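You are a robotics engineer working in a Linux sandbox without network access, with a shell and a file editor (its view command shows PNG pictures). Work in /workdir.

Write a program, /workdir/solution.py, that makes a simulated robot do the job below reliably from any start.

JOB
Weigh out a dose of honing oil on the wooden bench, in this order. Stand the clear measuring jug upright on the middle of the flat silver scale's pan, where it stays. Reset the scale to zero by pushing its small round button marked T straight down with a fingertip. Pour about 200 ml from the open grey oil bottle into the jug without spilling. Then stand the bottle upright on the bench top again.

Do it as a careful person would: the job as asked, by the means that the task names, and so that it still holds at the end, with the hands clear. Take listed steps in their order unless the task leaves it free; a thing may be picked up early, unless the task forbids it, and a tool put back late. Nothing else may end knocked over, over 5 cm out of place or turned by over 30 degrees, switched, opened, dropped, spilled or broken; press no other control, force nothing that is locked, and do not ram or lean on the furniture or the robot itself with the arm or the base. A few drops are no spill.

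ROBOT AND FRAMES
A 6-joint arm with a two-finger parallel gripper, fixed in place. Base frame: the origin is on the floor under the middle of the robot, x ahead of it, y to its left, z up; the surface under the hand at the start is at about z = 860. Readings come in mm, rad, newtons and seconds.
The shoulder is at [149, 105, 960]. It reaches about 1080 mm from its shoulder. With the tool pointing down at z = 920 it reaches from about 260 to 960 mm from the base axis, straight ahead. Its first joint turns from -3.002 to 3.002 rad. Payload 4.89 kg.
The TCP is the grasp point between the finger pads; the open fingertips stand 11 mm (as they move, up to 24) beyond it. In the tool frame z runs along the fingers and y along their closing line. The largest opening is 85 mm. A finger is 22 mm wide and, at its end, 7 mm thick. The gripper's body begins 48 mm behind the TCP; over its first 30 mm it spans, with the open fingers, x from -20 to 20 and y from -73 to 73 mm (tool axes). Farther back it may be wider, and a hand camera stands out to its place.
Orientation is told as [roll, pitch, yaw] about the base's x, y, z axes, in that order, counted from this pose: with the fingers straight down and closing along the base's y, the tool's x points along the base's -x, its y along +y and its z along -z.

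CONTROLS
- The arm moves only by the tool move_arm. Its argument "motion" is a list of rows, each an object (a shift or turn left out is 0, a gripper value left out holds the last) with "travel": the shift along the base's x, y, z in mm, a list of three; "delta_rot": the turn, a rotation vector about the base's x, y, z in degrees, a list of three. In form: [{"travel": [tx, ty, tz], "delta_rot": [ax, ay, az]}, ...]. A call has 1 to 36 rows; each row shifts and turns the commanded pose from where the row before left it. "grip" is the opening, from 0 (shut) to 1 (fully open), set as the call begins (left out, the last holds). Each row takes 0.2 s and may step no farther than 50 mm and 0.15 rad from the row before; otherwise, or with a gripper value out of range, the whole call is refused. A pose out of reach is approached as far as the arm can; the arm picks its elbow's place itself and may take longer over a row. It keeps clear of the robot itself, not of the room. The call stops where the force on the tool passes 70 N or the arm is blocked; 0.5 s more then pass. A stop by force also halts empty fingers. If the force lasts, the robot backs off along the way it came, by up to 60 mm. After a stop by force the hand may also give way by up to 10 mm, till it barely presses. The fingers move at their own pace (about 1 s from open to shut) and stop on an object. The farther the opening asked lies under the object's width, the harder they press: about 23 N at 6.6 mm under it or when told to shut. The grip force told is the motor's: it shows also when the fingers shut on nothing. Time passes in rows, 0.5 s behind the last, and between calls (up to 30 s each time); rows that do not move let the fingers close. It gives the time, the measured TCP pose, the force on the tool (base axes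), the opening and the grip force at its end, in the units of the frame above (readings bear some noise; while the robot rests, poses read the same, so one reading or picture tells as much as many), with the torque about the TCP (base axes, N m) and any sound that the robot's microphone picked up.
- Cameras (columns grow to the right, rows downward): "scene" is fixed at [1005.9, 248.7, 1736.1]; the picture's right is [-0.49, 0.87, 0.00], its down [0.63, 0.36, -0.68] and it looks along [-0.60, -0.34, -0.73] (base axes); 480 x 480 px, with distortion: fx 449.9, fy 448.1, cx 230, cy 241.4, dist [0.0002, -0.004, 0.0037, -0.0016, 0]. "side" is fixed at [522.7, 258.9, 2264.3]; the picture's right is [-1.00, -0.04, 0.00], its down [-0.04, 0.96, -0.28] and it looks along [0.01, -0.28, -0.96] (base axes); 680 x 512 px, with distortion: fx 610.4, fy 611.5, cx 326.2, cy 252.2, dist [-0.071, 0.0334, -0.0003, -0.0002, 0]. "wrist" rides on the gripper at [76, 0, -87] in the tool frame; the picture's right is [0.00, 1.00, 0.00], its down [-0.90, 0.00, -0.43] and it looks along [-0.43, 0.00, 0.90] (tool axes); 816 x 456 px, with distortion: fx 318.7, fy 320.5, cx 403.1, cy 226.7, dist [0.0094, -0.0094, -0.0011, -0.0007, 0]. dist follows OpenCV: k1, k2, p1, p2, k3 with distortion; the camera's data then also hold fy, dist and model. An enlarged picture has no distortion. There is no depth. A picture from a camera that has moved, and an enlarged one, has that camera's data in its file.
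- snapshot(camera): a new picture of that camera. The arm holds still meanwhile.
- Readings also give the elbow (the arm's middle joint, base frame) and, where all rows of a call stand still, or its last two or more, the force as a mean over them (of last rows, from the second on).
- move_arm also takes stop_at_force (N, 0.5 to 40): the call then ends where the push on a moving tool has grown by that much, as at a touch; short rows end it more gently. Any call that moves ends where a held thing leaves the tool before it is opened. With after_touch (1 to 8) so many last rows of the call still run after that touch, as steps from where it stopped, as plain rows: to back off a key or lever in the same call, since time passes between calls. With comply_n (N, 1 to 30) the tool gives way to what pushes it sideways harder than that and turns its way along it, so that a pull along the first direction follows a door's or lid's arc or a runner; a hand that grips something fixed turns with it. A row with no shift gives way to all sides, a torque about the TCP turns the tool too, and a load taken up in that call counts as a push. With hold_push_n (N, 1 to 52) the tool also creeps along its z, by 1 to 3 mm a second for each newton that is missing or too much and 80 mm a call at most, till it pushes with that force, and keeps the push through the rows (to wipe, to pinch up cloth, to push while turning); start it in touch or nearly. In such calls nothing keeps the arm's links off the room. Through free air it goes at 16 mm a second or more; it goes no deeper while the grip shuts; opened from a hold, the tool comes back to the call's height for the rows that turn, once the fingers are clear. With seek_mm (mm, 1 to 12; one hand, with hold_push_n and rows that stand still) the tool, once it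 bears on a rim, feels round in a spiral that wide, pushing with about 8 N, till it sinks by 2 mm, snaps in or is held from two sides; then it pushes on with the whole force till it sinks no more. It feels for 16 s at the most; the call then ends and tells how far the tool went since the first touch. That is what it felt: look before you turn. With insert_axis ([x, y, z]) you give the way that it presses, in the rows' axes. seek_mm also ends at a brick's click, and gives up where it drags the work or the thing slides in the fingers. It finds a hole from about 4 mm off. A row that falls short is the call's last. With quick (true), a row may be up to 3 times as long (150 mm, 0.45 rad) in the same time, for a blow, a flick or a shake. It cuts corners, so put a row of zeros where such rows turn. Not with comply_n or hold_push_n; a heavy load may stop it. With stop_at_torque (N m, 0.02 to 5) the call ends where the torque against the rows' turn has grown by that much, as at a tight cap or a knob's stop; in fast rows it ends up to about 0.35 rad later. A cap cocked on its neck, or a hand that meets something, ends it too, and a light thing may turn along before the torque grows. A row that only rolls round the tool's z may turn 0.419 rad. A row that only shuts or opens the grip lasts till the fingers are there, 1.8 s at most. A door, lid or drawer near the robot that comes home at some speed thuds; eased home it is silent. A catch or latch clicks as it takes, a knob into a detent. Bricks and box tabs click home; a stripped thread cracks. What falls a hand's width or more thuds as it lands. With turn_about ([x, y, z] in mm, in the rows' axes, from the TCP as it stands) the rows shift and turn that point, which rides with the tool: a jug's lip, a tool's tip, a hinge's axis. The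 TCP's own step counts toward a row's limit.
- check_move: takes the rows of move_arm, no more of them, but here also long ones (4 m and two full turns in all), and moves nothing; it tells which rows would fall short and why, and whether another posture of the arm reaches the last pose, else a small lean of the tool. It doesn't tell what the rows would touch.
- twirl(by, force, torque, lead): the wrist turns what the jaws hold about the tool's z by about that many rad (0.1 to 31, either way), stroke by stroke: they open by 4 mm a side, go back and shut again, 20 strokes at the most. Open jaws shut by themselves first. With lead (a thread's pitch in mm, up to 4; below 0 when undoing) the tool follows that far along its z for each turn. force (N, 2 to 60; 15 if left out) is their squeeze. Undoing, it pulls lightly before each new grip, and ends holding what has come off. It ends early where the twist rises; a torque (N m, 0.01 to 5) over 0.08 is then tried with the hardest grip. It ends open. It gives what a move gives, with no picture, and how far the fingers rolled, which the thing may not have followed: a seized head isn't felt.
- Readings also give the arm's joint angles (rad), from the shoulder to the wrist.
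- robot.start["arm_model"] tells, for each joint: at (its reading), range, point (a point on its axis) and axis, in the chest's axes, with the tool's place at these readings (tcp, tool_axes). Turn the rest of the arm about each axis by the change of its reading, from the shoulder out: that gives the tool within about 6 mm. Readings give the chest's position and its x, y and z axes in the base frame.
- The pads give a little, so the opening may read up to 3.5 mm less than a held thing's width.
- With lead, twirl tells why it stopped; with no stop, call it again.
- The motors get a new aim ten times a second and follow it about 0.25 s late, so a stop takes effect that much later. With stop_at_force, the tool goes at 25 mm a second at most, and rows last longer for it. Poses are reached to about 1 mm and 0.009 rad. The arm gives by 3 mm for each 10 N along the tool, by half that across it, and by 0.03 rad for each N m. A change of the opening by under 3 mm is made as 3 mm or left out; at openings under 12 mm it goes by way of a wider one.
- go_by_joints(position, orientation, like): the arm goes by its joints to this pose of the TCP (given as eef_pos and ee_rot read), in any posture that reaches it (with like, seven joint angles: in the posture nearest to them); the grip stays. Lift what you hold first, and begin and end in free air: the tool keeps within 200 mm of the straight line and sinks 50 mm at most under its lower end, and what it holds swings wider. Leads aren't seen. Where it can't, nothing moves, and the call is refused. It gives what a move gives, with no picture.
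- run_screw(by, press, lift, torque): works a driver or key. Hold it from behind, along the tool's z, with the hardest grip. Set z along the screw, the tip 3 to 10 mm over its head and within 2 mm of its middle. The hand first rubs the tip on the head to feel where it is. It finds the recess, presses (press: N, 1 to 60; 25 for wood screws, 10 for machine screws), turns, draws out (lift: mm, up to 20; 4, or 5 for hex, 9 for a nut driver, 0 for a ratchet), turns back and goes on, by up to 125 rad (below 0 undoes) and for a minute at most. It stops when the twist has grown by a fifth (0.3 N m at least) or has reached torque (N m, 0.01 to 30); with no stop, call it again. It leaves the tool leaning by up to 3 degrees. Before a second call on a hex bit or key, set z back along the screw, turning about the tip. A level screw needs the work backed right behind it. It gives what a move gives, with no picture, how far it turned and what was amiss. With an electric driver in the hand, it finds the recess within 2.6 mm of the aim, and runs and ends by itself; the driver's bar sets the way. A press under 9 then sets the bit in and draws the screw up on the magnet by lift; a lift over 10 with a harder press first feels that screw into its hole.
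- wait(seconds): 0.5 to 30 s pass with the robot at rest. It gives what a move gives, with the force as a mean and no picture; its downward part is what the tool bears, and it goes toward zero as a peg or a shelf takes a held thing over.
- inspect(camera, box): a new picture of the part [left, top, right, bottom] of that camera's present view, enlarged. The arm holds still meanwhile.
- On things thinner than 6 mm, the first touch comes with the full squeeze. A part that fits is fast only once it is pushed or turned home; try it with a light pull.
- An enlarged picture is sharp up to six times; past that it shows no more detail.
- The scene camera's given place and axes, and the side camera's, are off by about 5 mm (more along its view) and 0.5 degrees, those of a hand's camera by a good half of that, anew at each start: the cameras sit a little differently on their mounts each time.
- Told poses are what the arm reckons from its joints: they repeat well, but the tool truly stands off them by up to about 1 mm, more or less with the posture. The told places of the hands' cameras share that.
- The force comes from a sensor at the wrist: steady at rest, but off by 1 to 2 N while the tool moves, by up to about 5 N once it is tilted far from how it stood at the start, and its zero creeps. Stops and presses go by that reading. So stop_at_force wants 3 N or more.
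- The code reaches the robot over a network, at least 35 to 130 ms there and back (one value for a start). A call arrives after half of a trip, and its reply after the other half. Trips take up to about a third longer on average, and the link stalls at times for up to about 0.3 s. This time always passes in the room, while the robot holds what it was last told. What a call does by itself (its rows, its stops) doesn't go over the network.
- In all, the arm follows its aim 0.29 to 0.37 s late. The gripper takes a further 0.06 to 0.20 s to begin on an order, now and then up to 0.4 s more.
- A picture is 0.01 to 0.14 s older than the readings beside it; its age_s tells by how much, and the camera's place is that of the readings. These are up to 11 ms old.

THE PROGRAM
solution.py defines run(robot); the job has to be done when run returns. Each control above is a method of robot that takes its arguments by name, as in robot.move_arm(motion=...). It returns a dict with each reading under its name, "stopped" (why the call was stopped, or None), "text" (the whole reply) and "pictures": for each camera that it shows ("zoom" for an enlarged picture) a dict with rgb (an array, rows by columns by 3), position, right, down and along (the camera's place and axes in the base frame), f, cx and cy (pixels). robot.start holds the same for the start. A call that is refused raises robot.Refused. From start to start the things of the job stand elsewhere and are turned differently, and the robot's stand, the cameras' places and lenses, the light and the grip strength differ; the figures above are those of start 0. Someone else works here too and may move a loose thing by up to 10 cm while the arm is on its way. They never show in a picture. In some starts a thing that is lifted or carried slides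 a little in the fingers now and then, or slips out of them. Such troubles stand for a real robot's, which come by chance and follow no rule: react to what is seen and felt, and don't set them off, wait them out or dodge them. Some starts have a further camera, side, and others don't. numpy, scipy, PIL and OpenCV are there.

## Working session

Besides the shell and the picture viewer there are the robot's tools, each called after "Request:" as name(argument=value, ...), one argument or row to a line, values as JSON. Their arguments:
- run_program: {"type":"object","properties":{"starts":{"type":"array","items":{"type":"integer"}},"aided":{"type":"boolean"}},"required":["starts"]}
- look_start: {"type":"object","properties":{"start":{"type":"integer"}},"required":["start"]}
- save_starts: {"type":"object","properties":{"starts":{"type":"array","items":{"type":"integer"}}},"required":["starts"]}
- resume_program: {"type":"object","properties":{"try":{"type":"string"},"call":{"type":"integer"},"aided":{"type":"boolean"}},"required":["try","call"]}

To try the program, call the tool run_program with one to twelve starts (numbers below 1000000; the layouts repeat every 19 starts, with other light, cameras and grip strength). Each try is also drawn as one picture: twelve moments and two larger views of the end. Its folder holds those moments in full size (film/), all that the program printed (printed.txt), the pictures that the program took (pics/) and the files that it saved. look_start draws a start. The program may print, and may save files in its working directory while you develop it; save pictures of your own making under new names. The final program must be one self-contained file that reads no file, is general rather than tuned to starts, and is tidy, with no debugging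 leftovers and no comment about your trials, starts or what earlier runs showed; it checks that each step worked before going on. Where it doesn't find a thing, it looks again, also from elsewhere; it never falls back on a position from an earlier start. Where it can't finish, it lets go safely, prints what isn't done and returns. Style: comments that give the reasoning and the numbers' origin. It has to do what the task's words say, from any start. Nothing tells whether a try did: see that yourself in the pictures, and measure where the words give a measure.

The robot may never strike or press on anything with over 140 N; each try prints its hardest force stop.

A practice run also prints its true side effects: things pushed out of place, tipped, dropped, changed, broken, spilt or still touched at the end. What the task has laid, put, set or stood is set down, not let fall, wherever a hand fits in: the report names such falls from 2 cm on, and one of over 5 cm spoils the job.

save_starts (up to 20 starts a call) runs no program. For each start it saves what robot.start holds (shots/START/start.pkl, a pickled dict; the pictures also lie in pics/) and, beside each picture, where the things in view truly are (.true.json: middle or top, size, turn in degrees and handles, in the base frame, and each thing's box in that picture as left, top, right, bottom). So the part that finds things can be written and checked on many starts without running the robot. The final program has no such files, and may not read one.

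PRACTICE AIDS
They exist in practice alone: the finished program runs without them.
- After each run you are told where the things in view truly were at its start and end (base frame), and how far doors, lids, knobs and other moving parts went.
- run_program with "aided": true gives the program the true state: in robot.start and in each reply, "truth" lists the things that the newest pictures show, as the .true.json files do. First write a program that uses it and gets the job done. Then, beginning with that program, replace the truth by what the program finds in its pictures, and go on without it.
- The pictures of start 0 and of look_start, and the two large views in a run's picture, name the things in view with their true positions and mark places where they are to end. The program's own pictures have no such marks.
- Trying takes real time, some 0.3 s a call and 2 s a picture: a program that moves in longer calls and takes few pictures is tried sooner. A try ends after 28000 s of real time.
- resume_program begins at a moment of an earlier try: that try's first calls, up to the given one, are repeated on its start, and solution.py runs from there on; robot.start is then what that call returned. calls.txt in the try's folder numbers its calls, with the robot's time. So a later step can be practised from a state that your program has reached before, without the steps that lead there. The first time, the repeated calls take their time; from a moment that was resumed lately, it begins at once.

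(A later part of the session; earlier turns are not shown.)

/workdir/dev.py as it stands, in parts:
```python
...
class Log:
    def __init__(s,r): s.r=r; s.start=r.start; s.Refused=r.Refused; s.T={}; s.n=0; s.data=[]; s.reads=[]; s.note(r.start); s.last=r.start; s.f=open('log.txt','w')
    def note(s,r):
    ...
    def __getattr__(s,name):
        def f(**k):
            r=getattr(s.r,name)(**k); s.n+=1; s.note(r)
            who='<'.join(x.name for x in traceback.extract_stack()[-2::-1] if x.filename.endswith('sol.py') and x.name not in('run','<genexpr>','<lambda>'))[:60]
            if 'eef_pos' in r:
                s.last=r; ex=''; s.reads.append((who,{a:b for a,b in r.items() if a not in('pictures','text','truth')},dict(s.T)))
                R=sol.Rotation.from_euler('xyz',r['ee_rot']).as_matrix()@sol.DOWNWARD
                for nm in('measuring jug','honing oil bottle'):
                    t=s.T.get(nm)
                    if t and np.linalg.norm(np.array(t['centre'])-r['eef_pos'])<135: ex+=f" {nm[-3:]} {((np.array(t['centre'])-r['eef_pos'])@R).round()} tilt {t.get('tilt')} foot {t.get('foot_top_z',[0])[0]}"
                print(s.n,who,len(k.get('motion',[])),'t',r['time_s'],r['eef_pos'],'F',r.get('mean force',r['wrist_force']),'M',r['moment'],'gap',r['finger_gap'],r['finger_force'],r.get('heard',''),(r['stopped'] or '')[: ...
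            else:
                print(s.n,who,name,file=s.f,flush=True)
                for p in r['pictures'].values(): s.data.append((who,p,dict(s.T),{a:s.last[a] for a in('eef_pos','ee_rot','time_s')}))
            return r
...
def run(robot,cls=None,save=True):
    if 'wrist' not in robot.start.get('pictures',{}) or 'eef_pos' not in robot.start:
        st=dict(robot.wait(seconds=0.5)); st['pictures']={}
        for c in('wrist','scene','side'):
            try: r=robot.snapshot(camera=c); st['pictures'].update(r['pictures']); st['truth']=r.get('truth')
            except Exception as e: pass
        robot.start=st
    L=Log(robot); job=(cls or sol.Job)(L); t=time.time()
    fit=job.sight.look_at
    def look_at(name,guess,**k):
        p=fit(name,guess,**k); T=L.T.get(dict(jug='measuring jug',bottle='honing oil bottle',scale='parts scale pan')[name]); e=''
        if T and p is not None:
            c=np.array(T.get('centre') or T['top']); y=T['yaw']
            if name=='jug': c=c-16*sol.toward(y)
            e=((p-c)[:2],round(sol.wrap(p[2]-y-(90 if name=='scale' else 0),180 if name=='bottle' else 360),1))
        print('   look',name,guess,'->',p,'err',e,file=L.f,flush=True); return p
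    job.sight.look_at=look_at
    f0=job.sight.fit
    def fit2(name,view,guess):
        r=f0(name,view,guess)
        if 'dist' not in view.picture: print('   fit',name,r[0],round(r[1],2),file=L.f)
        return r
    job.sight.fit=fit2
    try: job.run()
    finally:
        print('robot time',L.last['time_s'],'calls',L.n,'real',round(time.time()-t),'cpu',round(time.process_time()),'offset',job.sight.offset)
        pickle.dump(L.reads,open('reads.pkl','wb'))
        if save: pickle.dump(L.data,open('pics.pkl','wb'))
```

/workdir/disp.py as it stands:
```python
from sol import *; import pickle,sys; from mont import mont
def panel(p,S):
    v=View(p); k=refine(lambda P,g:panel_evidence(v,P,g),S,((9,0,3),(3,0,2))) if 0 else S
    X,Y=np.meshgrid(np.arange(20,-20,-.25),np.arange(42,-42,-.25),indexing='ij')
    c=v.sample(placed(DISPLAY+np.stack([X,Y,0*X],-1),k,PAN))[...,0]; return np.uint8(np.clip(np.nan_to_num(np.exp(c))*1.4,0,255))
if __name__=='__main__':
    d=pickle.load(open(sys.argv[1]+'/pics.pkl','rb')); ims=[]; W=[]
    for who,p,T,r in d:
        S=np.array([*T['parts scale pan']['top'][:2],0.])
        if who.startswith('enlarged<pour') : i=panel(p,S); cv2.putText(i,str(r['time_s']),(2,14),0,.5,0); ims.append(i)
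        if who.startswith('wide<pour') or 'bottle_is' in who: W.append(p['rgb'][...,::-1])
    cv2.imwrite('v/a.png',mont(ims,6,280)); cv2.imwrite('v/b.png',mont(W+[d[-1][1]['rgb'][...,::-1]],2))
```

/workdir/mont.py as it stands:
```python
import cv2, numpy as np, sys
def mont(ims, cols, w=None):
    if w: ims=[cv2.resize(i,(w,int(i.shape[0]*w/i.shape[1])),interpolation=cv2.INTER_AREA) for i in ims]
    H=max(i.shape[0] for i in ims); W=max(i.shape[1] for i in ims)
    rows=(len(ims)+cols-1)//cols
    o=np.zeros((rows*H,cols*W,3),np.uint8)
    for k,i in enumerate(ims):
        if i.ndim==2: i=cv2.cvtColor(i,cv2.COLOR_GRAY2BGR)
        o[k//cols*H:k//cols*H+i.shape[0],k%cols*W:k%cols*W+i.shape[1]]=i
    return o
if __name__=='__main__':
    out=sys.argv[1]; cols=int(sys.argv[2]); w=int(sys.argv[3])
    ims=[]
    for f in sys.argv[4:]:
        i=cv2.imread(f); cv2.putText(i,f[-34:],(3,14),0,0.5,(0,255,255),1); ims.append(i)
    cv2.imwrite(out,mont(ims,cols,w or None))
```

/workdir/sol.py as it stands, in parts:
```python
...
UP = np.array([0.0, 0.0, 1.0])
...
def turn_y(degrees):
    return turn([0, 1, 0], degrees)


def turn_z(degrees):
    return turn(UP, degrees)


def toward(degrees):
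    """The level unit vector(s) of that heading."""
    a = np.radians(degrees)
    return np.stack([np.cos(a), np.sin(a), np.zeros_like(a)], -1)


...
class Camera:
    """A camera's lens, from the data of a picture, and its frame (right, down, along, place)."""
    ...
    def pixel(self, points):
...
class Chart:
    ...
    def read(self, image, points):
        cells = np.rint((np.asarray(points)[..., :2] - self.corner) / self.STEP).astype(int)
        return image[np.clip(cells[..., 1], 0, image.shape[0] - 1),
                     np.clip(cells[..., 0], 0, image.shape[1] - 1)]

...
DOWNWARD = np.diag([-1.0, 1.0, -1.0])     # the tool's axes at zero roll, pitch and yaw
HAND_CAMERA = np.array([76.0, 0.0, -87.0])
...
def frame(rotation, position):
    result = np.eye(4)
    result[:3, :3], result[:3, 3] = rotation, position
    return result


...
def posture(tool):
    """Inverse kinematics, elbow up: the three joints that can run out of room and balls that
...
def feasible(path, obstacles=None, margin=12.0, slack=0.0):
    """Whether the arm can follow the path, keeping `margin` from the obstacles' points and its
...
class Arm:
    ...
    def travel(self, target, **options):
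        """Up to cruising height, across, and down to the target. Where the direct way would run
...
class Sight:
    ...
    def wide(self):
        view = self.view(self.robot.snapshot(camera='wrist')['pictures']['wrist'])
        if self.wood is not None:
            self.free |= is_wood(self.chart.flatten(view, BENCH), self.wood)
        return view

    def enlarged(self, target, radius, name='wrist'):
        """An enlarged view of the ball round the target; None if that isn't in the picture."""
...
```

```bash
cd /workdir; grep -v "inspect\|snapshot" runs/014*/log.txt | cut -c1-200 | sed 's/<pour_once<pour_oil//' ; sed -i 's/who.startswith(.enlarged<pour.) /who=="enlarged" or who.startswith("enlarged<pour") or who.startswith("enlarged<read")/; s/who.startswith(.wide<pour.)/who=="wide" or who.startswith("wide<pour")/' disp.py; python disp.py runs/014_start0
```

```text
1 follow<travel 19 t 80.0 [565.5, 101.9, 1089.7] F [0.3, 3.3, 1.1] M [-0.32, 0.02, -0.1] gap 85.1 0.0    
2 follow 5 t 81.8 [565.1, 101.8, 988.5] F [0.3, 3.5, 1.4] M [-0.35, 0.04, -0.11] gap 85.1 0.1     tle [18.  1. 99.] tilt 0 foot 860.0
4 follow 18 t 86.2 [591.9, 177.5, 960.9] F [0.0, 2.7, 0.3] M [-0.18, -0.02, -0.09] gap 85.1 0.0     tle [16.  2. 15.] tilt 0 foot 860.0
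5 load 0 t 87.2 [592.0, 177.3, 960.9] F [0.07, 2.71, 0.65] M [-0.18, 0.0, -0.02] gap 85.1 0.1     tle [16.  2. 15.] tilt 0 foot 860.0
6 grip 1 t 89.4 [592.4, 177.2, 960.6] F [1.04, 2.24, 1.27] M [-0.17, 0.05, -0.09] gap 57.2 22.6     tle [18.  1. 15.] tilt 0 foot 860.0
7 load 0 t 90.5 [592.4, 177.2, 960.6] F [1.21, 2.13, 1.22] M [-0.21, 0.09, -0.13] gap 57.2 22.9     tle [18.  1. 15.] tilt 0 foot 860.0
9 follow 1 t 91.7 [591.8, 177.3, 983.4] F [0.5, 3.0, -7.3] M [-0.53, 0.15, -0.02] gap 57.2 23.0     tle [17.  1. 15.] tilt 0 foot 883.0
10 load 0 t 92.8 [591.8, 177.3, 983.8] F [0.84, 3.04, -8.01] M [-0.42, 0.11, 0.01] gap 57.2 22.4     tle [17.  1. 15.] tilt 0 foot 883.0
12 follow 25 t 98.6 [506.1, -168.7, 983.5] F [0.5, 3.3, -7.3] M [-0.51, 0.23, -0.18] gap 57.2 23.0     tle [18. -1. 15.] tilt 0 foot 883.0
13 load 0 t 99.6 [506.3, -168.4, 983.9] F [1.05, 3.18, -7.27] M [-0.5, 0.27, -0.06] gap 57.2 23.0     tle [17.  0. 15.] tilt 0 foot 883.0
14 follow 2 t 100.8 [513.8, -167.1, 996.9] F [0.7, 3.0, -7.8] M [-0.47, 0.19, -0.12] gap 57.2 22.9     tle [18.  0. 15.] tilt 5 foot 891.0
15 load 0 t 101.8 [514.1, -167.4, 996.4] F [0.8, 2.78, -7.55] M [-0.47, 0.22, -0.06] gap 57.2 22.7     tle [17. -0. 15.] tilt 5 foot 890.0
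16 follow 2 t 103.2 [521.6, -165.8, 1007.9] F [0.4, 2.8, -7.2] M [-0.5, 0.24, -0.15] gap 57.2 22.5     tle [17. -0. 15.] tilt 10 foot 896.0
17 load 0 t 104.3 [521.7, -165.8, 1007.9] F [0.53, 2.96, -7.37] M [-0.54, 0.24, -0.18] gap 57.2 23.5     tle [17. -0. 15.] tilt 10 foot 896.0
18 follow 2 t 105.4 [530.8, -165.8, 1018.4] F [0.6, 3.2, -7.6] M [-0.52, 0.21, -0.17] gap 57.2 22.9     tle [17. -0. 15.] tilt 15 foot 902.0
19 load 0 t 106.5 [530.8, -165.8, 1018.5] F [0.6, 2.93, -7.32] M [-0.51, 0.21, -0.17] gap 57.2 22.8     tle [17. -0. 15.] tilt 15 foot 902.0
20 follow 2 t 107.6 [538.2, -165.3, 1028.3] F [0.5, 3.1, -7.3] M [-0.56, 0.22, -0.17] gap 57.2 22.5     tle [17. -0. 15.] tilt 20 foot 908.0
21 load 0 t 108.6 [538.3, -165.4, 1028.4] F [0.57, 2.98, -7.55] M [-0.53, 0.22, -0.14] gap 57.2 22.9     tle [17. -0. 15.] tilt 20 foot 908.0
22 follow 2 t 109.8 [546.3, -166.2, 1038.1] F [0.0, 2.7, -6.8] M [-0.56, 0.2, -0.17] gap 57.2 22.7     tle [17. -0. 15.] tilt 25 foot 915.0
23 load 0 t 110.8 [545.9, -166.4, 1037.9] F [0.31, 2.52, -7.32] M [-0.53, 0.19, -0.14] gap 57.2 23.2     tle [17. -0. 15.] tilt 25 foot 914.0
24 follow 2 t 111.9 [554.9, -168.3, 1046.6] F [0.2, 2.7, -7.6] M [-0.5, 0.13, -0.14] gap 57.2 22.7     tle [17. -0. 14.] tilt 30 foot 921.0
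25 load 0 t 113.0 [554.8, -168.3, 1046.5] F [0.17, 2.55, -7.3] M [-0.52, 0.11, -0.17] gap 57.2 23.0     tle [17. -0. 14.] tilt 30 foot 921.0
26 follow 2 t 114.1 [561.6, -170.1, 1053.2] F [0.3, 2.5, -7.5] M [-0.52, 0.14, -0.11] gap 57.2 22.5     tle [17. -0. 15.] tilt 35 foot 927.0
27 load 0 t 115.2 [561.5, -170.0, 1053.3] F [0.24, 2.66, -7.53] M [-0.54, 0.17, -0.11] gap 57.2 22.5     tle [17. -0. 15.] tilt 35 foot 927.0
28 follow 2 t 116.3 [568.7, -173.0, 1061.9] F [1.0, 2.7, -7.4] M [-0.55, 0.18, -0.04] gap 57.2 23.6     tle [17. -0. 15.] tilt 40 foot 935.0
29 load 0 t 117.4 [568.6, -173.1, 1061.9] F [0.76, 2.61, -7.27] M [-0.57, 0.16, -0.06] gap 57.2 22.6     tle [17. -0. 15.] tilt 40 foot 935.0
30 follow 2 t 118.5 [574.4, -177.0, 1067.4] F [0.1, 2.6, -7.4] M [-0.57, 0.1, -0.1] gap 57.2 23.2     tle [17. -0. 15.] tilt 45 foot 942.0
31 load 0 t 119.6 [574.4, -176.9, 1067.2] F [0.12, 2.38, -7.47] M [-0.58, 0.08, -0.11] gap 57.2 23.0     tle [17. -0. 14.] tilt 45 foot 942.0
32 follow 2 t 120.7 [580.6, -180.7, 1073.3] F [0.9, 2.7, -7.7] M [-0.54, 0.13, -0.05] gap 57.2 22.8     tle [17. -0. 15.] tilt 50 foot 950.0
33 load 0 t 121.8 [580.6, -180.9, 1073.4] F [0.77, 2.36, -7.94] M [-0.5, 0.09, -0.04] gap 57.2 22.8     tle [17.  0. 15.] tilt 50 foot 950.0
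34 follow 2 t 122.9 [584.9, -184.6, 1078.2] F [0.2, 1.8, -8.0] M [-0.44, 0.01, -0.04] gap 57.2 22.2     tle [17. -0. 15.] tilt 55 foot 958.0
35 load 0 t 123.9 [584.9, -184.7, 1078.4] F [0.0, 2.09, -7.72] M [-0.52, 0.05, -0.06] gap 57.2 22.9     tle [17. -0. 15.] tilt 55 foot 958.0
37 follow 4 t 125.5 [581.4, -184.1, 1079.7] F [0.8, 2.1, -8.1] M [-0.5, 0.05, 0.03] gap 57.2 23.2     tle [17. -1. 15.] tilt 60 foot 963.0
39 follow 3 t 126.9 [579.5, -183.3, 1082.2] F [0.5, 1.2, -8.1] M [-0.39, 0.03, 0.05] gap 57.2 23.0     tle [16.  0. 14.] tilt 64 foot 969.0
41 follow 2 t 128.1 [578.6, -183.3, 1083.2] F [0.3, 1.9, -8.8] M [-0.4, -0.03, 0.02] gap 57.2 23.1     tle [17.  1. 15.] tilt 67 foot 973.0
43 follow 2 t 129.3 [578.2, -183.3, 1084.2] F [0.0, 1.2, -8.5] M [-0.35, -0.05, 0.0] gap 57.2 23.9     tle [17. -0. 15.] tilt 69 foot 977.0
45 follow 1 t 130.3 [577.6, -183.0, 1084.9] F [0.5, 1.5, -8.2] M [-0.41, 0.01, 0.03] gap 57.2 22.8     tle [17.  0. 15.] tilt 69 foot 978.0
47 follow 1 t 131.4 [577.6, -182.7, 1085.3] F [1.2, 2.0, -8.3] M [-0.44, 0.07, 0.12] gap 57.2 22.9     tle [16.  0. 15.] tilt 71 foot 980.0
49 follow 1 t 132.4 [577.9, -182.9, 1084.8] F [1.1, 1.2, -8.0] M [-0.43, 0.08, 0.11] gap 57.2 22.5     tle [16. -0. 14.] tilt 72 foot 981.0
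51 follow 1 t 133.4 [577.1, -183.1, 1086.6] F [0.1, 1.3, -8.3] M [-0.41, -0.06, 0.02] gap 57.2 22.7     tle [16.  0. 15.] tilt 73 foot 984.0
53 follow 1 t 134.4 [577.2, -182.6, 1086.3] F [-0.4, 1.9, -8.1] M [-0.47, -0.12, -0.02] gap 57.2 22.6     tle [16. -1. 15.] tilt 73 foot 984.0
55 load 0 t 135.5 [576.9, -182.8, 1086.1] F [-0.08, 1.51, -8.11] M [-0.45, -0.12, -0.01] gap 57.2 23.2     tle [17.  0. 15.] tilt 73 foot 984.0
57 load 0 t 136.7 [576.9, -182.8, 1086.1] F [-0.1, 1.5, -8.11] M [-0.46, -0.09, 0.01] gap 57.2 23.0     tle [17.  0. 15.] tilt 73 foot 984.0
59 load 0 t 137.8 [576.9, -182.8, 1086.1] F [-0.11, 1.54, -8.16] M [-0.45, -0.12, -0.02] gap 57.2 22.8     tle [17.  0. 15.] tilt 73 foot 984.0
61 load 0 t 139.0 [576.9, -182.8, 1086.1] F [-0.09, 1.53, -8.18] M [-0.46, -0.1, 0.0] gap 57.2 23.2     tle [17.  0. 15.] tilt 73 foot 984.0
63 follow 1 t 140.0 [577.1, -182.1, 1086.8] F [0.4, 1.7, -8.3] M [-0.41, -0.03, 0.07] gap 57.2 23.2     tle [17.  0. 14.] tilt 75 foot 986.0
65 follow 1 t 141.0 [578.1, -183.6, 1087.5] F [0.2, 2.3, -9.1] M [-0.43, -0.03, 0.03] gap 57.2 22.9     tle [17. -0. 15.] tilt 76 foot 989.0
67 follow 1 t 142.0 [576.3, -182.6, 1088.0] F [0.2, 1.6, -8.7] M [-0.37, -0.04, 0.03] gap 57.2 22.8     tle [17. -0. 15.] tilt 77 foot 990.0
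69 load 0 t 143.1 [576.3, -182.6, 1088.0] F [0.57, 1.49, -8.36] M [-0.41, -0.01, 0.07] gap 57.2 23.0     tle [17. -0. 15.] tilt 76 foot 990.0
71 load 0 t 144.3 [576.3, -182.6, 1088.0] F [0.51, 1.51, -8.26] M [-0.39, 0.0, 0.06] gap 57.2 22.6     tle [17. -0. 15.] tilt 76 foot 990.0
73 load 0 t 145.4 [576.3, -182.6, 1088.0] F [0.54, 1.5, -8.2] M [-0.39, -0.01, 0.07] gap 57.2 22.5     tle [17. -0. 15.] tilt 76 foot 990.0
75 load 0 t 146.6 [576.3, -182.6, 1088.1] F [0.52, 1.55, -8.11] M [-0.42, -0.02, 0.07] gap 57.2 22.9     tle [17. -0. 15.] tilt 76 foot 990.0
77 follow 1 t 147.6 [577.2, -183.1, 1087.8] F [-0.3, 1.5, -7.8] M [-0.42, -0.12, -0.01] gap 57.2 22.5     tle [16.  0. 14.] tilt 78 foot 992.0
79 follow 1 t 148.6 [577.6, -182.6, 1087.5] F [0.1, 1.9, -7.5] M [-0.48, -0.06, 0.04] gap 57.2 22.9     tle [17. -0. 14.] tilt 79 foot 993.0
81 follow 1 t 149.6 [578.0, -183.2, 1088.3] F [0.0, 2.1, -7.9] M [-0.42, -0.05, 0.03] gap 57.2 23.0     tle [17.  0. 14.] tilt 80 foot 995.0
83 load 0 t 150.8 [578.0, -183.1, 1088.3] F [-0.02, 1.88, -7.58] M [-0.4, -0.07, 0.03] gap 57.2 23.3     tle [17.  0. 14.] tilt 80 foot 995.0
85 load 0 t 151.9 [578.0, -183.1, 1088.3] F [-0.04, 1.86, -7.52] M [-0.43, -0.07, 0.03] gap 57.2 22.5     tle [17.  0. 14.] tilt 80 foot 995.0
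87 load 0 t 153.1 [578.0, -183.1, 1088.3] F [-0.02, 1.88, -7.39] M [-0.47, -0.08, 0.03] gap 57.2 22.9     tle [17.  0. 14.] tilt 80 foot 995.0
89 load 0 t 154.2 [578.0, -183.1, 1088.3] F [0.0, 1.87, -7.3] M [-0.43, -0.08, 0.02] gap 57.2 22.3     tle [17.  0. 14.] tilt 80 foot 995.0
91 follow 1 t 155.2 [577.1, -183.2, 1089.7] F [-0.1, 1.7, -7.1] M [-0.43, -0.08, 0.0] gap 57.2 22.5     tle [17.  0. 15.] tilt 81 foot 998.0
93 follow 1 t 156.2 [578.0, -182.7, 1088.1] F [0.3, 1.1, -7.2] M [-0.37, -0.04, 0.05] gap 57.2 23.0     tle [16. -0. 14.] tilt 82 foot 998.0
95 follow 1 t 157.2 [578.5, -183.1, 1089.7] F [0.1, 1.2, -7.2] M [-0.36, -0.05, 0.03] gap 57.2 22.9     tle [17. -0. 15.] tilt 83 foot 1001.0
97 load 0 t 158.3 [578.5, -183.2, 1089.9] F [-0.17, 1.49, -6.99] M [-0.42, -0.06, 0.02] gap 57.2 22.8     tle [17.  0. 14.] tilt 83 foot 1001.0
99 load 0 t 159.5 [578.5, -183.2, 1089.9] F [-0.18, 1.5, -6.89] M [-0.43, -0.08, -0.01] gap 57.2 22.6     tle [17.  0. 14.] tilt 83 foot 1001.0
101 load 0 t 160.7 [578.5, -183.2, 1089.9] F [-0.13, 1.48, -6.74] M [-0.39, -0.08, 0.0] gap 57.2 22.6     tle [17.  0. 14.] tilt 83 foot 1001.0
103 load 0 t 161.8 [578.5, -183.2, 1089.9] F [-0.18, 1.51, -6.73] M [-0.38, -0.08, 0.0] gap 57.2 22.6     tle [17.  0. 14.] tilt 83 foot 1001.0
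105 follow 1 t 162.8 [578.6, -183.2, 1090.1] F [0.4, 1.8, -6.5] M [-0.44, 0.01, 0.09] gap 57.2 21.9     tle [16. -0. 15.] tilt 84 foot 1003.0
107 follow 1 t 163.8 [578.9, -183.5, 1091.1] F [-0.4, 1.8, -6.8] M [-0.37, -0.09, -0.01] gap 57.2 23.0     tle [17.  0. 14.] tilt 85 foot 1005.0
109 follow 1 t 164.8 [579.2, -183.0, 1090.7] F [0.5, 1.6, -6.5] M [-0.37, 0.0, 0.07] gap 57.2 23.1     tle [17.  0. 15.] tilt 86 foot 1007.0
112 follow 11 t 167.9 [584.5, -184.9, 1079.4] F [0.2, 1.8, -5.9] M [-0.4, -0.04, -0.05] gap 57.2 23.1     tle [16. -0. 15.] tilt 55 foot 959.0
114 follow 36 t 175.9 [553.2, 17.8, 983.8] F [0.5, 2.6, -5.0] M [-0.47, 0.13, -0.09] gap 57.2 22.5     tle [18. -0. 15.] tilt 0 foot 883.0
115 follow 11 t 178.8 [593.2, 176.4, 983.1] F [1.0, 2.8, -5.3] M [-0.44, 0.1, 0.02] gap 57.2 22.8     tle [17.  0. 15.] tilt 0 foot 882.0
116 load 0 t 179.9 [593.3, 176.1, 982.9] F [0.86, 2.7, -5.24] M [-0.46, 0.12, 0.0] gap 57.2 23.2     tle [17. -0. 15.] tilt 0 foot 882.0
118 follow<shift<lower 5 t 181.7 [593.0, 176.4, 966.3] F [1.0, 2.9, -5.0] M [-0.47, 0.14, 0.07] gap 57.2 23.0     tle [17.  0. 15.] tilt 0 foot 865.0
119 follow<shift<lower 11 t 183.4 [592.6, 176.9, 960.7] F [1.2, 4.3, -3.4] M [-0.49, 0.15, -0.01] gap 57.2 22.9  stopped in row 6: the force on the tool changed by as much as was aske   tle [17.  1. 1
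120 load 0 t 184.4 [592.6, 176.8, 960.7] F [1.0, 3.97, -4.15] M [-0.51, 0.16, 0.0] gap 57.2 23.1     tle [17.  1. 15.] tilt 0 foot 860.0
121 grip 1 t 185.9 [592.7, 176.8, 960.7] F [1.05, 3.0, 0.68] M [-0.43, 0.09, 0.06] gap 85.1 0.0     tle [16.  1. 15.] tilt 0 foot 860.0
122 follow 6 t 187.9 [565.4, 101.6, 989.6] F [0.4, 3.0, 1.1] M [-0.27, 0.03, -0.04] gap 85.1 0.1     tle [ 16.   1. 100.] tilt 0 foot 860.0
```

View /workdir/v/a.png

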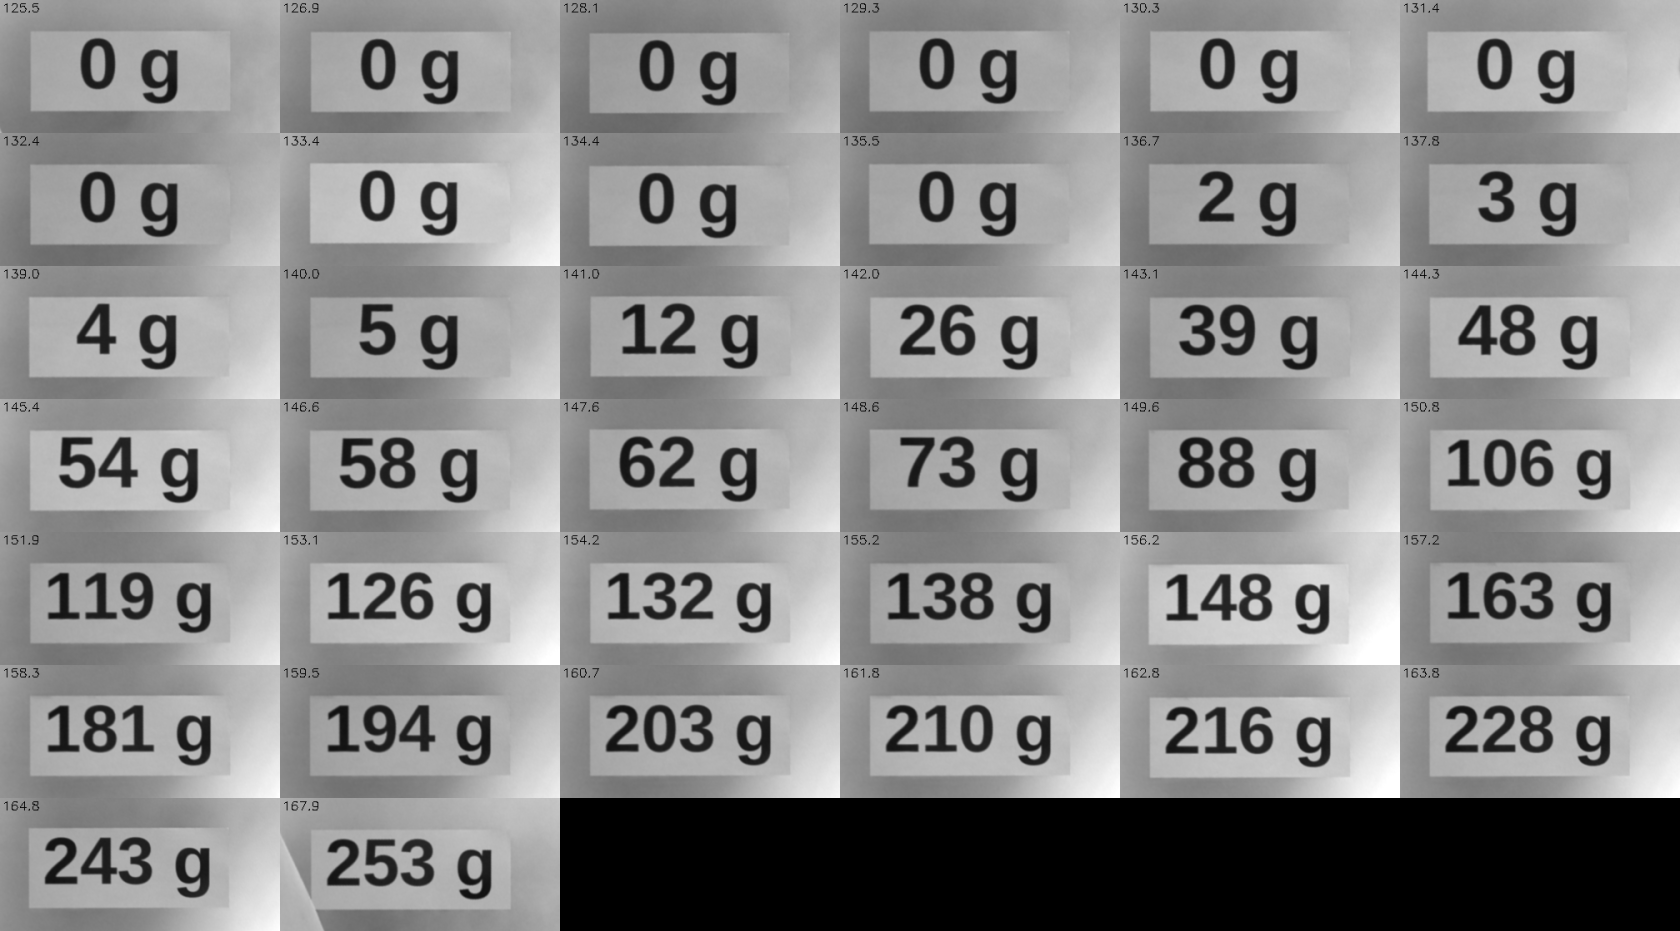

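View /workdir/v/b.png

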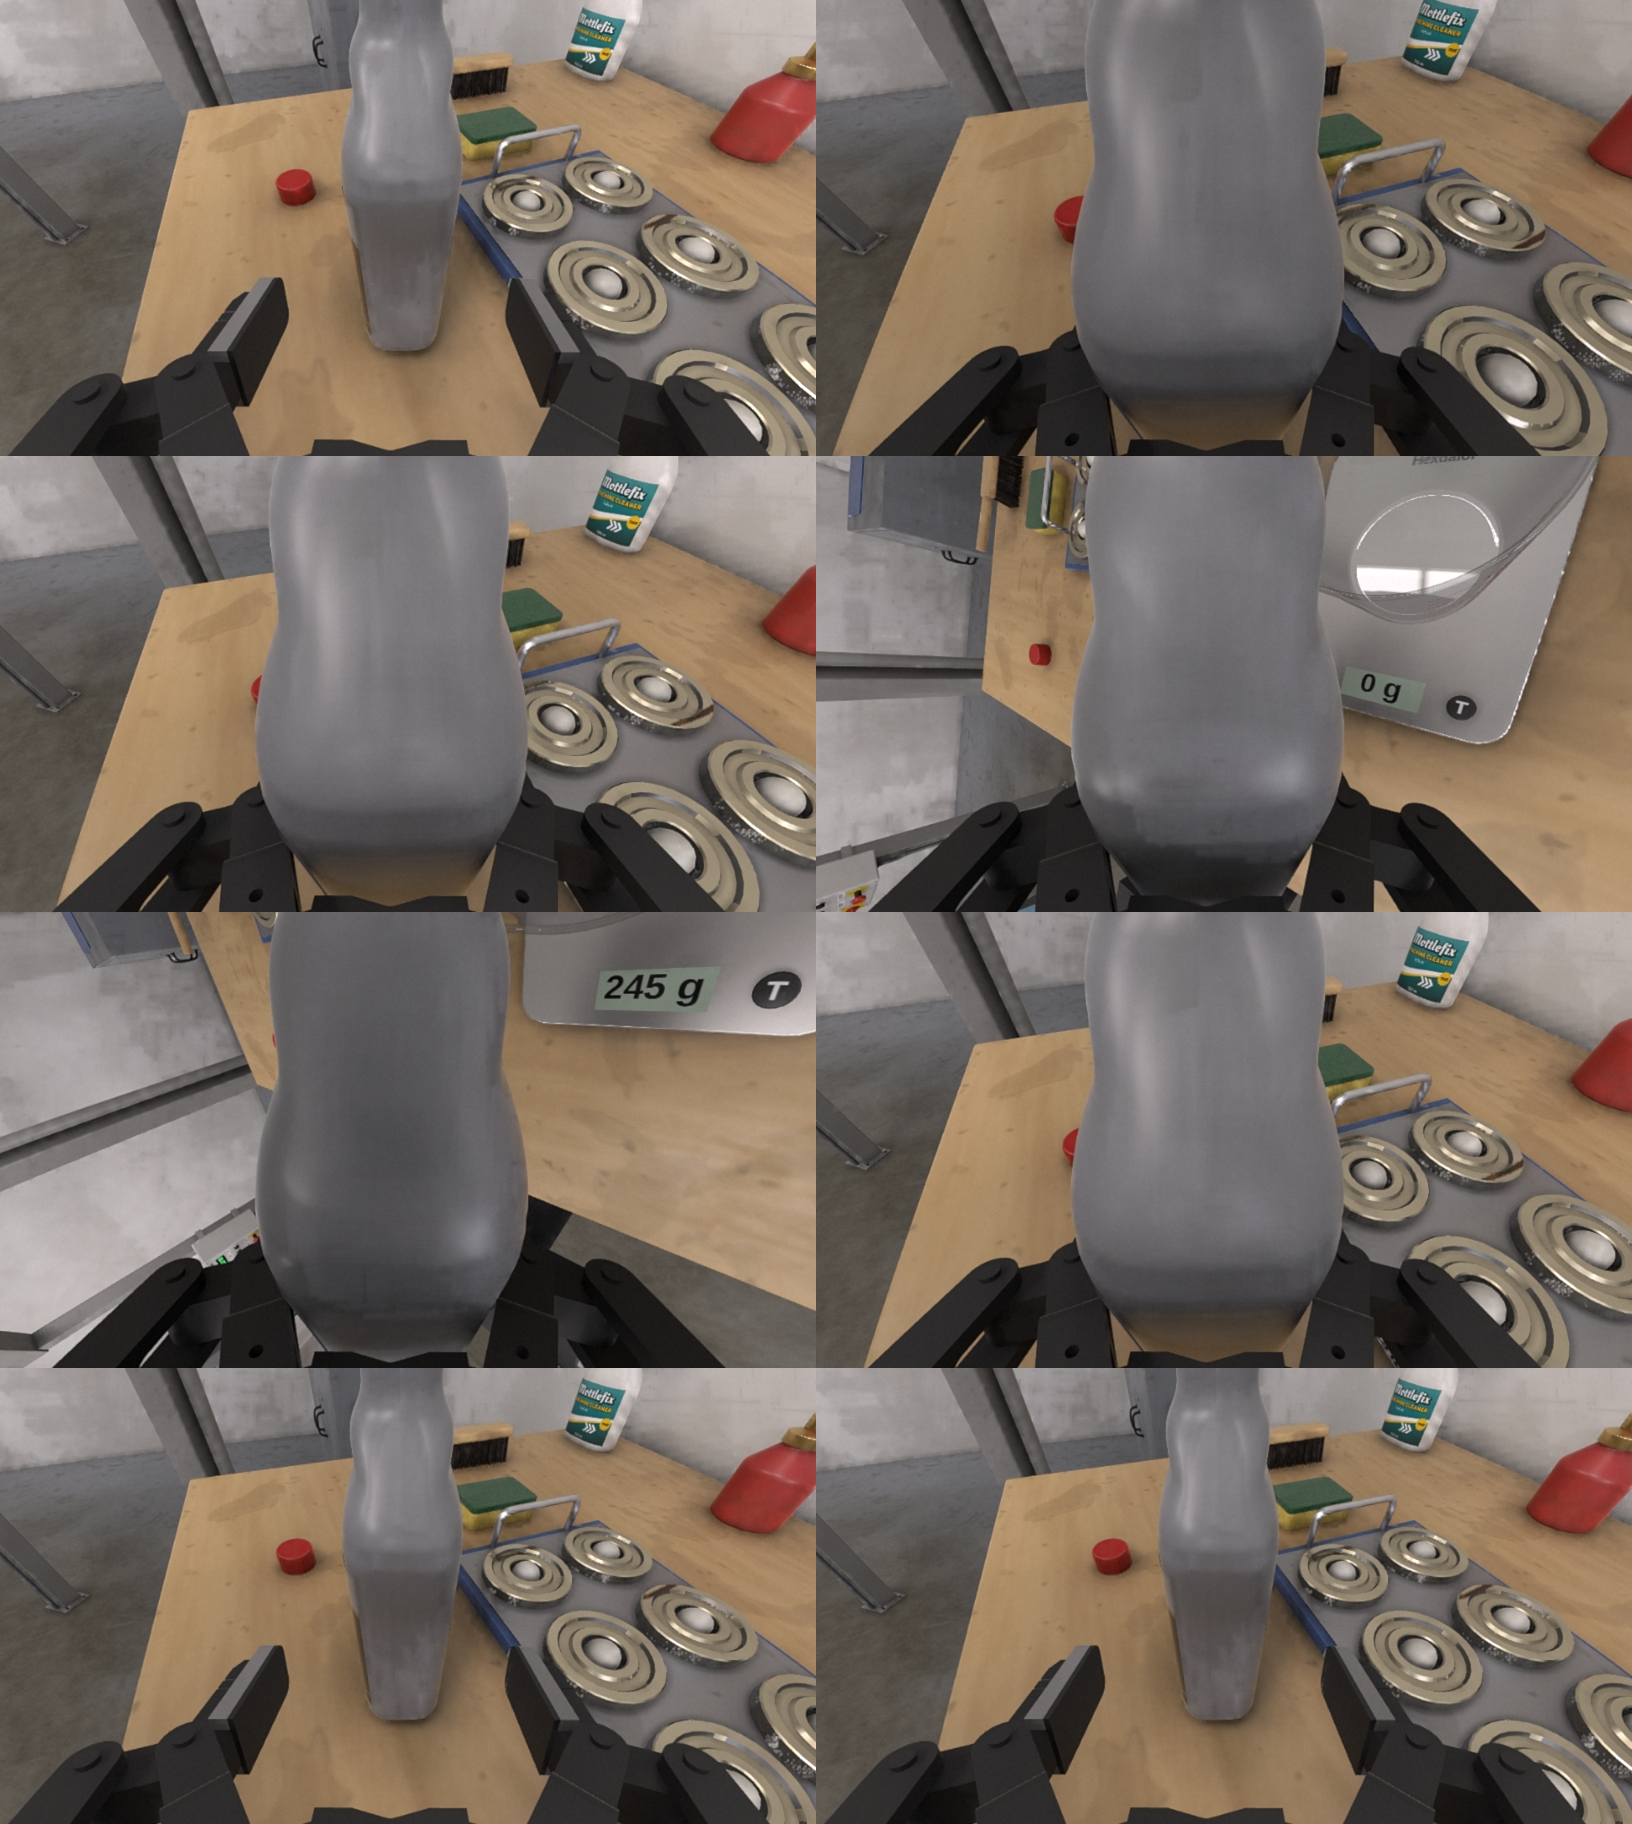

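```bash
cd /workdir
python - <<'E'
s=open('/workdir/dev.py').read()
s=s.replace("r=getattr(s.r,name)(**k); s.n+=1","t0=time.time(); r=getattr(s.r,name)(**k); s.real.setdefault(name,[]).append(time.time()-t0); s.n+=1")
s=s.replace("s.data=[];","s.data=[]; s.real={};")
s=s.replace("        pickle.dump(L.reads","        print({k:(len(v),round(sum(v))) for k,v in L.real.items()})\n        pickle.dump(L.reads")
open('/workdir/dev.py','w').write(s)
E
ls runs/014*/film; tail -3 runs/014*/calls.txt; uptime
```

```text
00_0s.png
01_12s.png
02_34s.png
03_51s.png
04_74s.png
05_82s.png
06_99s.png
07_110s.png
08_129s.png
09_144s.png
10_176s.png
11_188s.png
166 185.9 s move_arm
167 187.9 s move_arm
168 187.9 s snapshot
 01:54:38 up  1:56,  0 users,  load average: 0.17, 0.05, 0.01
```

View /workdir/runs/014_start0/film.png

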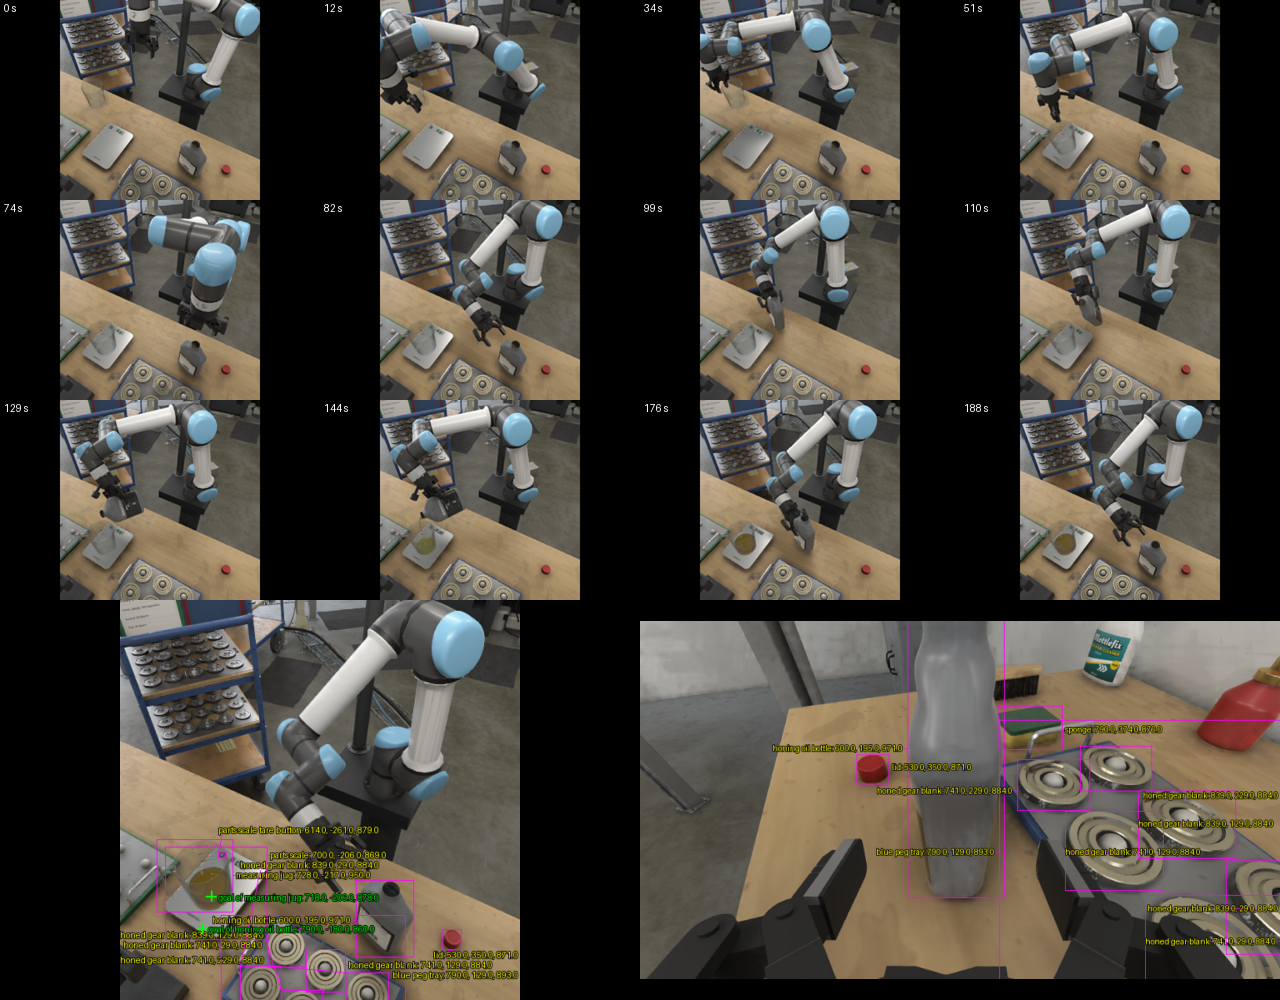

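```bash
cd /workdir && cat > solution.py <<'E'
import sys; sys.path.insert(0,'/workdir')
import dev, sol, numpy as np
from sol import *
class J(sol.Job):
    def run(s):
        arm=s.arm
        J=np.array([717.,-206,878+45])
        for az,d in ((44,190),(20,190)):
            R=turn_z(az)@turn_y(-65)@DOWNWARD
            tool=frame(R,J-d*toward(az)+15*UP-R@HAND_CAMERA)
            print(tool[:3,3],feasible([tool]))
            if not feasible([tool]):
                R=turn_z(az)@turn_y(-70)@turn_z(180)@DOWNWARD
                tool=frame(R,J-d*toward(az)+130*UP-R@HAND_CAMERA); print('top',tool[:3,3],feasible([tool]))
            try: arm.travel(tool,grip=1.)
            except Failed as e: print(e); continue
            s.sight.wide()
            cam=Camera(s.robot.start['pictures']['wrist'],arm.tool@s.sight.mount); u,v=cam.pixel(J-50*toward(az))
            s.robot.inspect(camera='wrist',box=[int(u-110),int(max(0,v-130)),int(u+110),int(min(455,v+90))])
        s.sight.enlarged(J,90,'scene')
def run(robot): dev.run(robot,J)
E
python - <<'E'
import sys; sys.path.insert(0,'/workdir')
from sol import *
J=np.array([717.,-206,878+45])
for az,d in ((44,190),(20,190)):
    R=turn_z(az)@turn_y(-65)@DOWNWARD
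    tool=frame(R,J-d*toward(az)+15*UP-R@HAND_CAMERA)
    print(tool[:3,3],feasible([tool]),posture(tool)[0],(posture(tool)[1][:,2]-posture(tool)[2]).round())
E
```

```text
[ 660.14896812 -260.90040333  970.11160304] True [ 1.77139381  0.46699537 -1.9609207 ] [ 952.  965.  976.  952.  965.  976.  971.  988. 1007. 1026. 1036.  914.
 1038. 1055. 1062. 1055. 1055. 1102. 1149. 1197. 1244.]
[ 642.73399231 -233.03061622  970.11160304] True [ 2.16261401  0.50204389 -1.01492187] [ 952.  965.  976.  952.  965.  976.  971.  988. 1007. 1026. 1036.  914.
  996.  973.  963.  973.  973. 1038. 1104. 1169. 1235.]
```

```bash
cd /workdir && sed -i 's/((44,190),(20,190))/((44,235),(25,235))/' solution.py
```

```text
(no output)
```

Request:
resume_program(
  try="014_start0",
  call=168,
  aided=false,
)

```text
start 0: the program crashed; ended at 198 s after 6 calls; force stops 0; side effects: none; picture: runs/015_start0/film.png
truly, at the start (base frame, mm): measuring jug middle [503.0, -449.0, 932.0], turned 89.0 degrees; parts scale pan top [718.0, -206.0, 878.0], turned -90.0 degrees; parts scale tare button middle [614.0, -261.0, 879.0], slid to -0.0 (shut 0.0, open 2.0); honing oil bottle middle [600.0, 195.0, 971.0], turned -109.0 degrees; checking bench top top [790.0, -180.0, 860.0], turned 90.0 degrees
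truly, at the end (base frame, mm): measuring jug middle [728.0, -217.0, 950.0], turned -46.0 degrees; parts scale pan top [718.0, -206.0, 878.0], turned -90.0 degrees; parts scale tare button middle [614.0, -261.0, 879.0], slid to -0.0 (shut 0.0, open 2.0); honing oil bottle middle [600.0, 195.0, 971.0], turned -109.0 degrees; checking bench top top [790.0, -180.0, 860.0], turned 90.0 degrees; parts scale middle [700.0, -206.0, 869.0], turned -90.0 degrees; honed gear blank middle [741.0, 29.0, 884.0], turned 110.0 degrees; green peg tray middle [790.0, -515.0, 893.0], turned -90.0 degrees; gauge plunger middle [953.0, -180.0, 1056.0], slid to -0.0 (shut 0.0, open 28.0); honed gear blank middle [839.0, 29.0, 884.0], turned -20.0 degrees; honed gear blank middle [741.0, 129.0, 884.0], turned 140.0 degrees; blue peg tray middle [790.0, 129.0, 893.0], turned -90.0 degrees; demagnetiser switch middle [968.0, -512.0, 899.0], turned to 0.0 degrees (shut 0.0, open 90.0)
truly, parts that move: parts scale tare button slides from 0 (shut) to 2 (open) mm: -0 at the start, -0 to -0 on the way, -0 at the end; gauge plunger slides from 0 (shut) to 28 (open) mm: -0 at the start, -0 to -0 on the way, -0 at the end; demagnetiser switch turns from 0 (shut) to 90 (open) degrees: 0 at the start, 0 to 0 on the way, 0 at the end
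[ 627.78 -292.16  970.11] True
[ 604.59 -258.42  970.11] True
robot time 198.0 calls 6 real 12 cpu 1 offset [0. 0. 0.]
{'move_arm': (2, 8), 'snapshot': (2, 2), 'inspect': (2, 2)}
Traceback (most recent call last):
  File "solution.py", line 21, in run
    def run(robot): dev.run(robot,J)
                    ~~~~~~~^^^^^^^^^
  File "/workdir/dev.py", line 51, in run
    try: job.run()
         ~~~~~~~^^
  File "solution.py", line 20, in run
    s.sight.enlarged(J,90,'scene')
    ~~~~~~~~~~~~~~~~^^^^^^^^^^^^^^
  File "/workdir/sol.py", line 765, in enlarged
    picture = self.robot.start['pictures'][name]
              ~~~~~~~~~~~~~~~~~~~~~~~~~~~~^^^^^^
KeyError: 'scene'
```

```bash
cd /workdir; ls runs/015*/pics | tail -20
```

```text
196_wrist.json
196_wrist.png
198_wrist.json
198_wrist.png
199_zoom.json
199_zoom.png
202_wrist.json
202_wrist.png
203_zoom.json
203_zoom.png
```

```bash
cd /workdir && python - <<'E'
import cv2,numpy as np
a=[cv2.imread(f'/workdir/runs/015_start0/pics/{n}.png') for n in('199_zoom','203_zoom','198_wrist','202_wrist')]
print([x.shape for x in a])
from mont import mont
cv2.imwrite('v/a.png',np.hstack([cv2.resize(x,(800,800*x.shape[0]//x.shape[1])) for x in a[:2]]) if a[0].shape==a[1].shape else mont(a[:2],2,800))
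cv2.imwrite('v/b.png',np.hstack(a[2:]))
E
```

```text
[(453, 816, 3), (453, 816, 3), (456, 816, 3), (456, 816, 3)]
```

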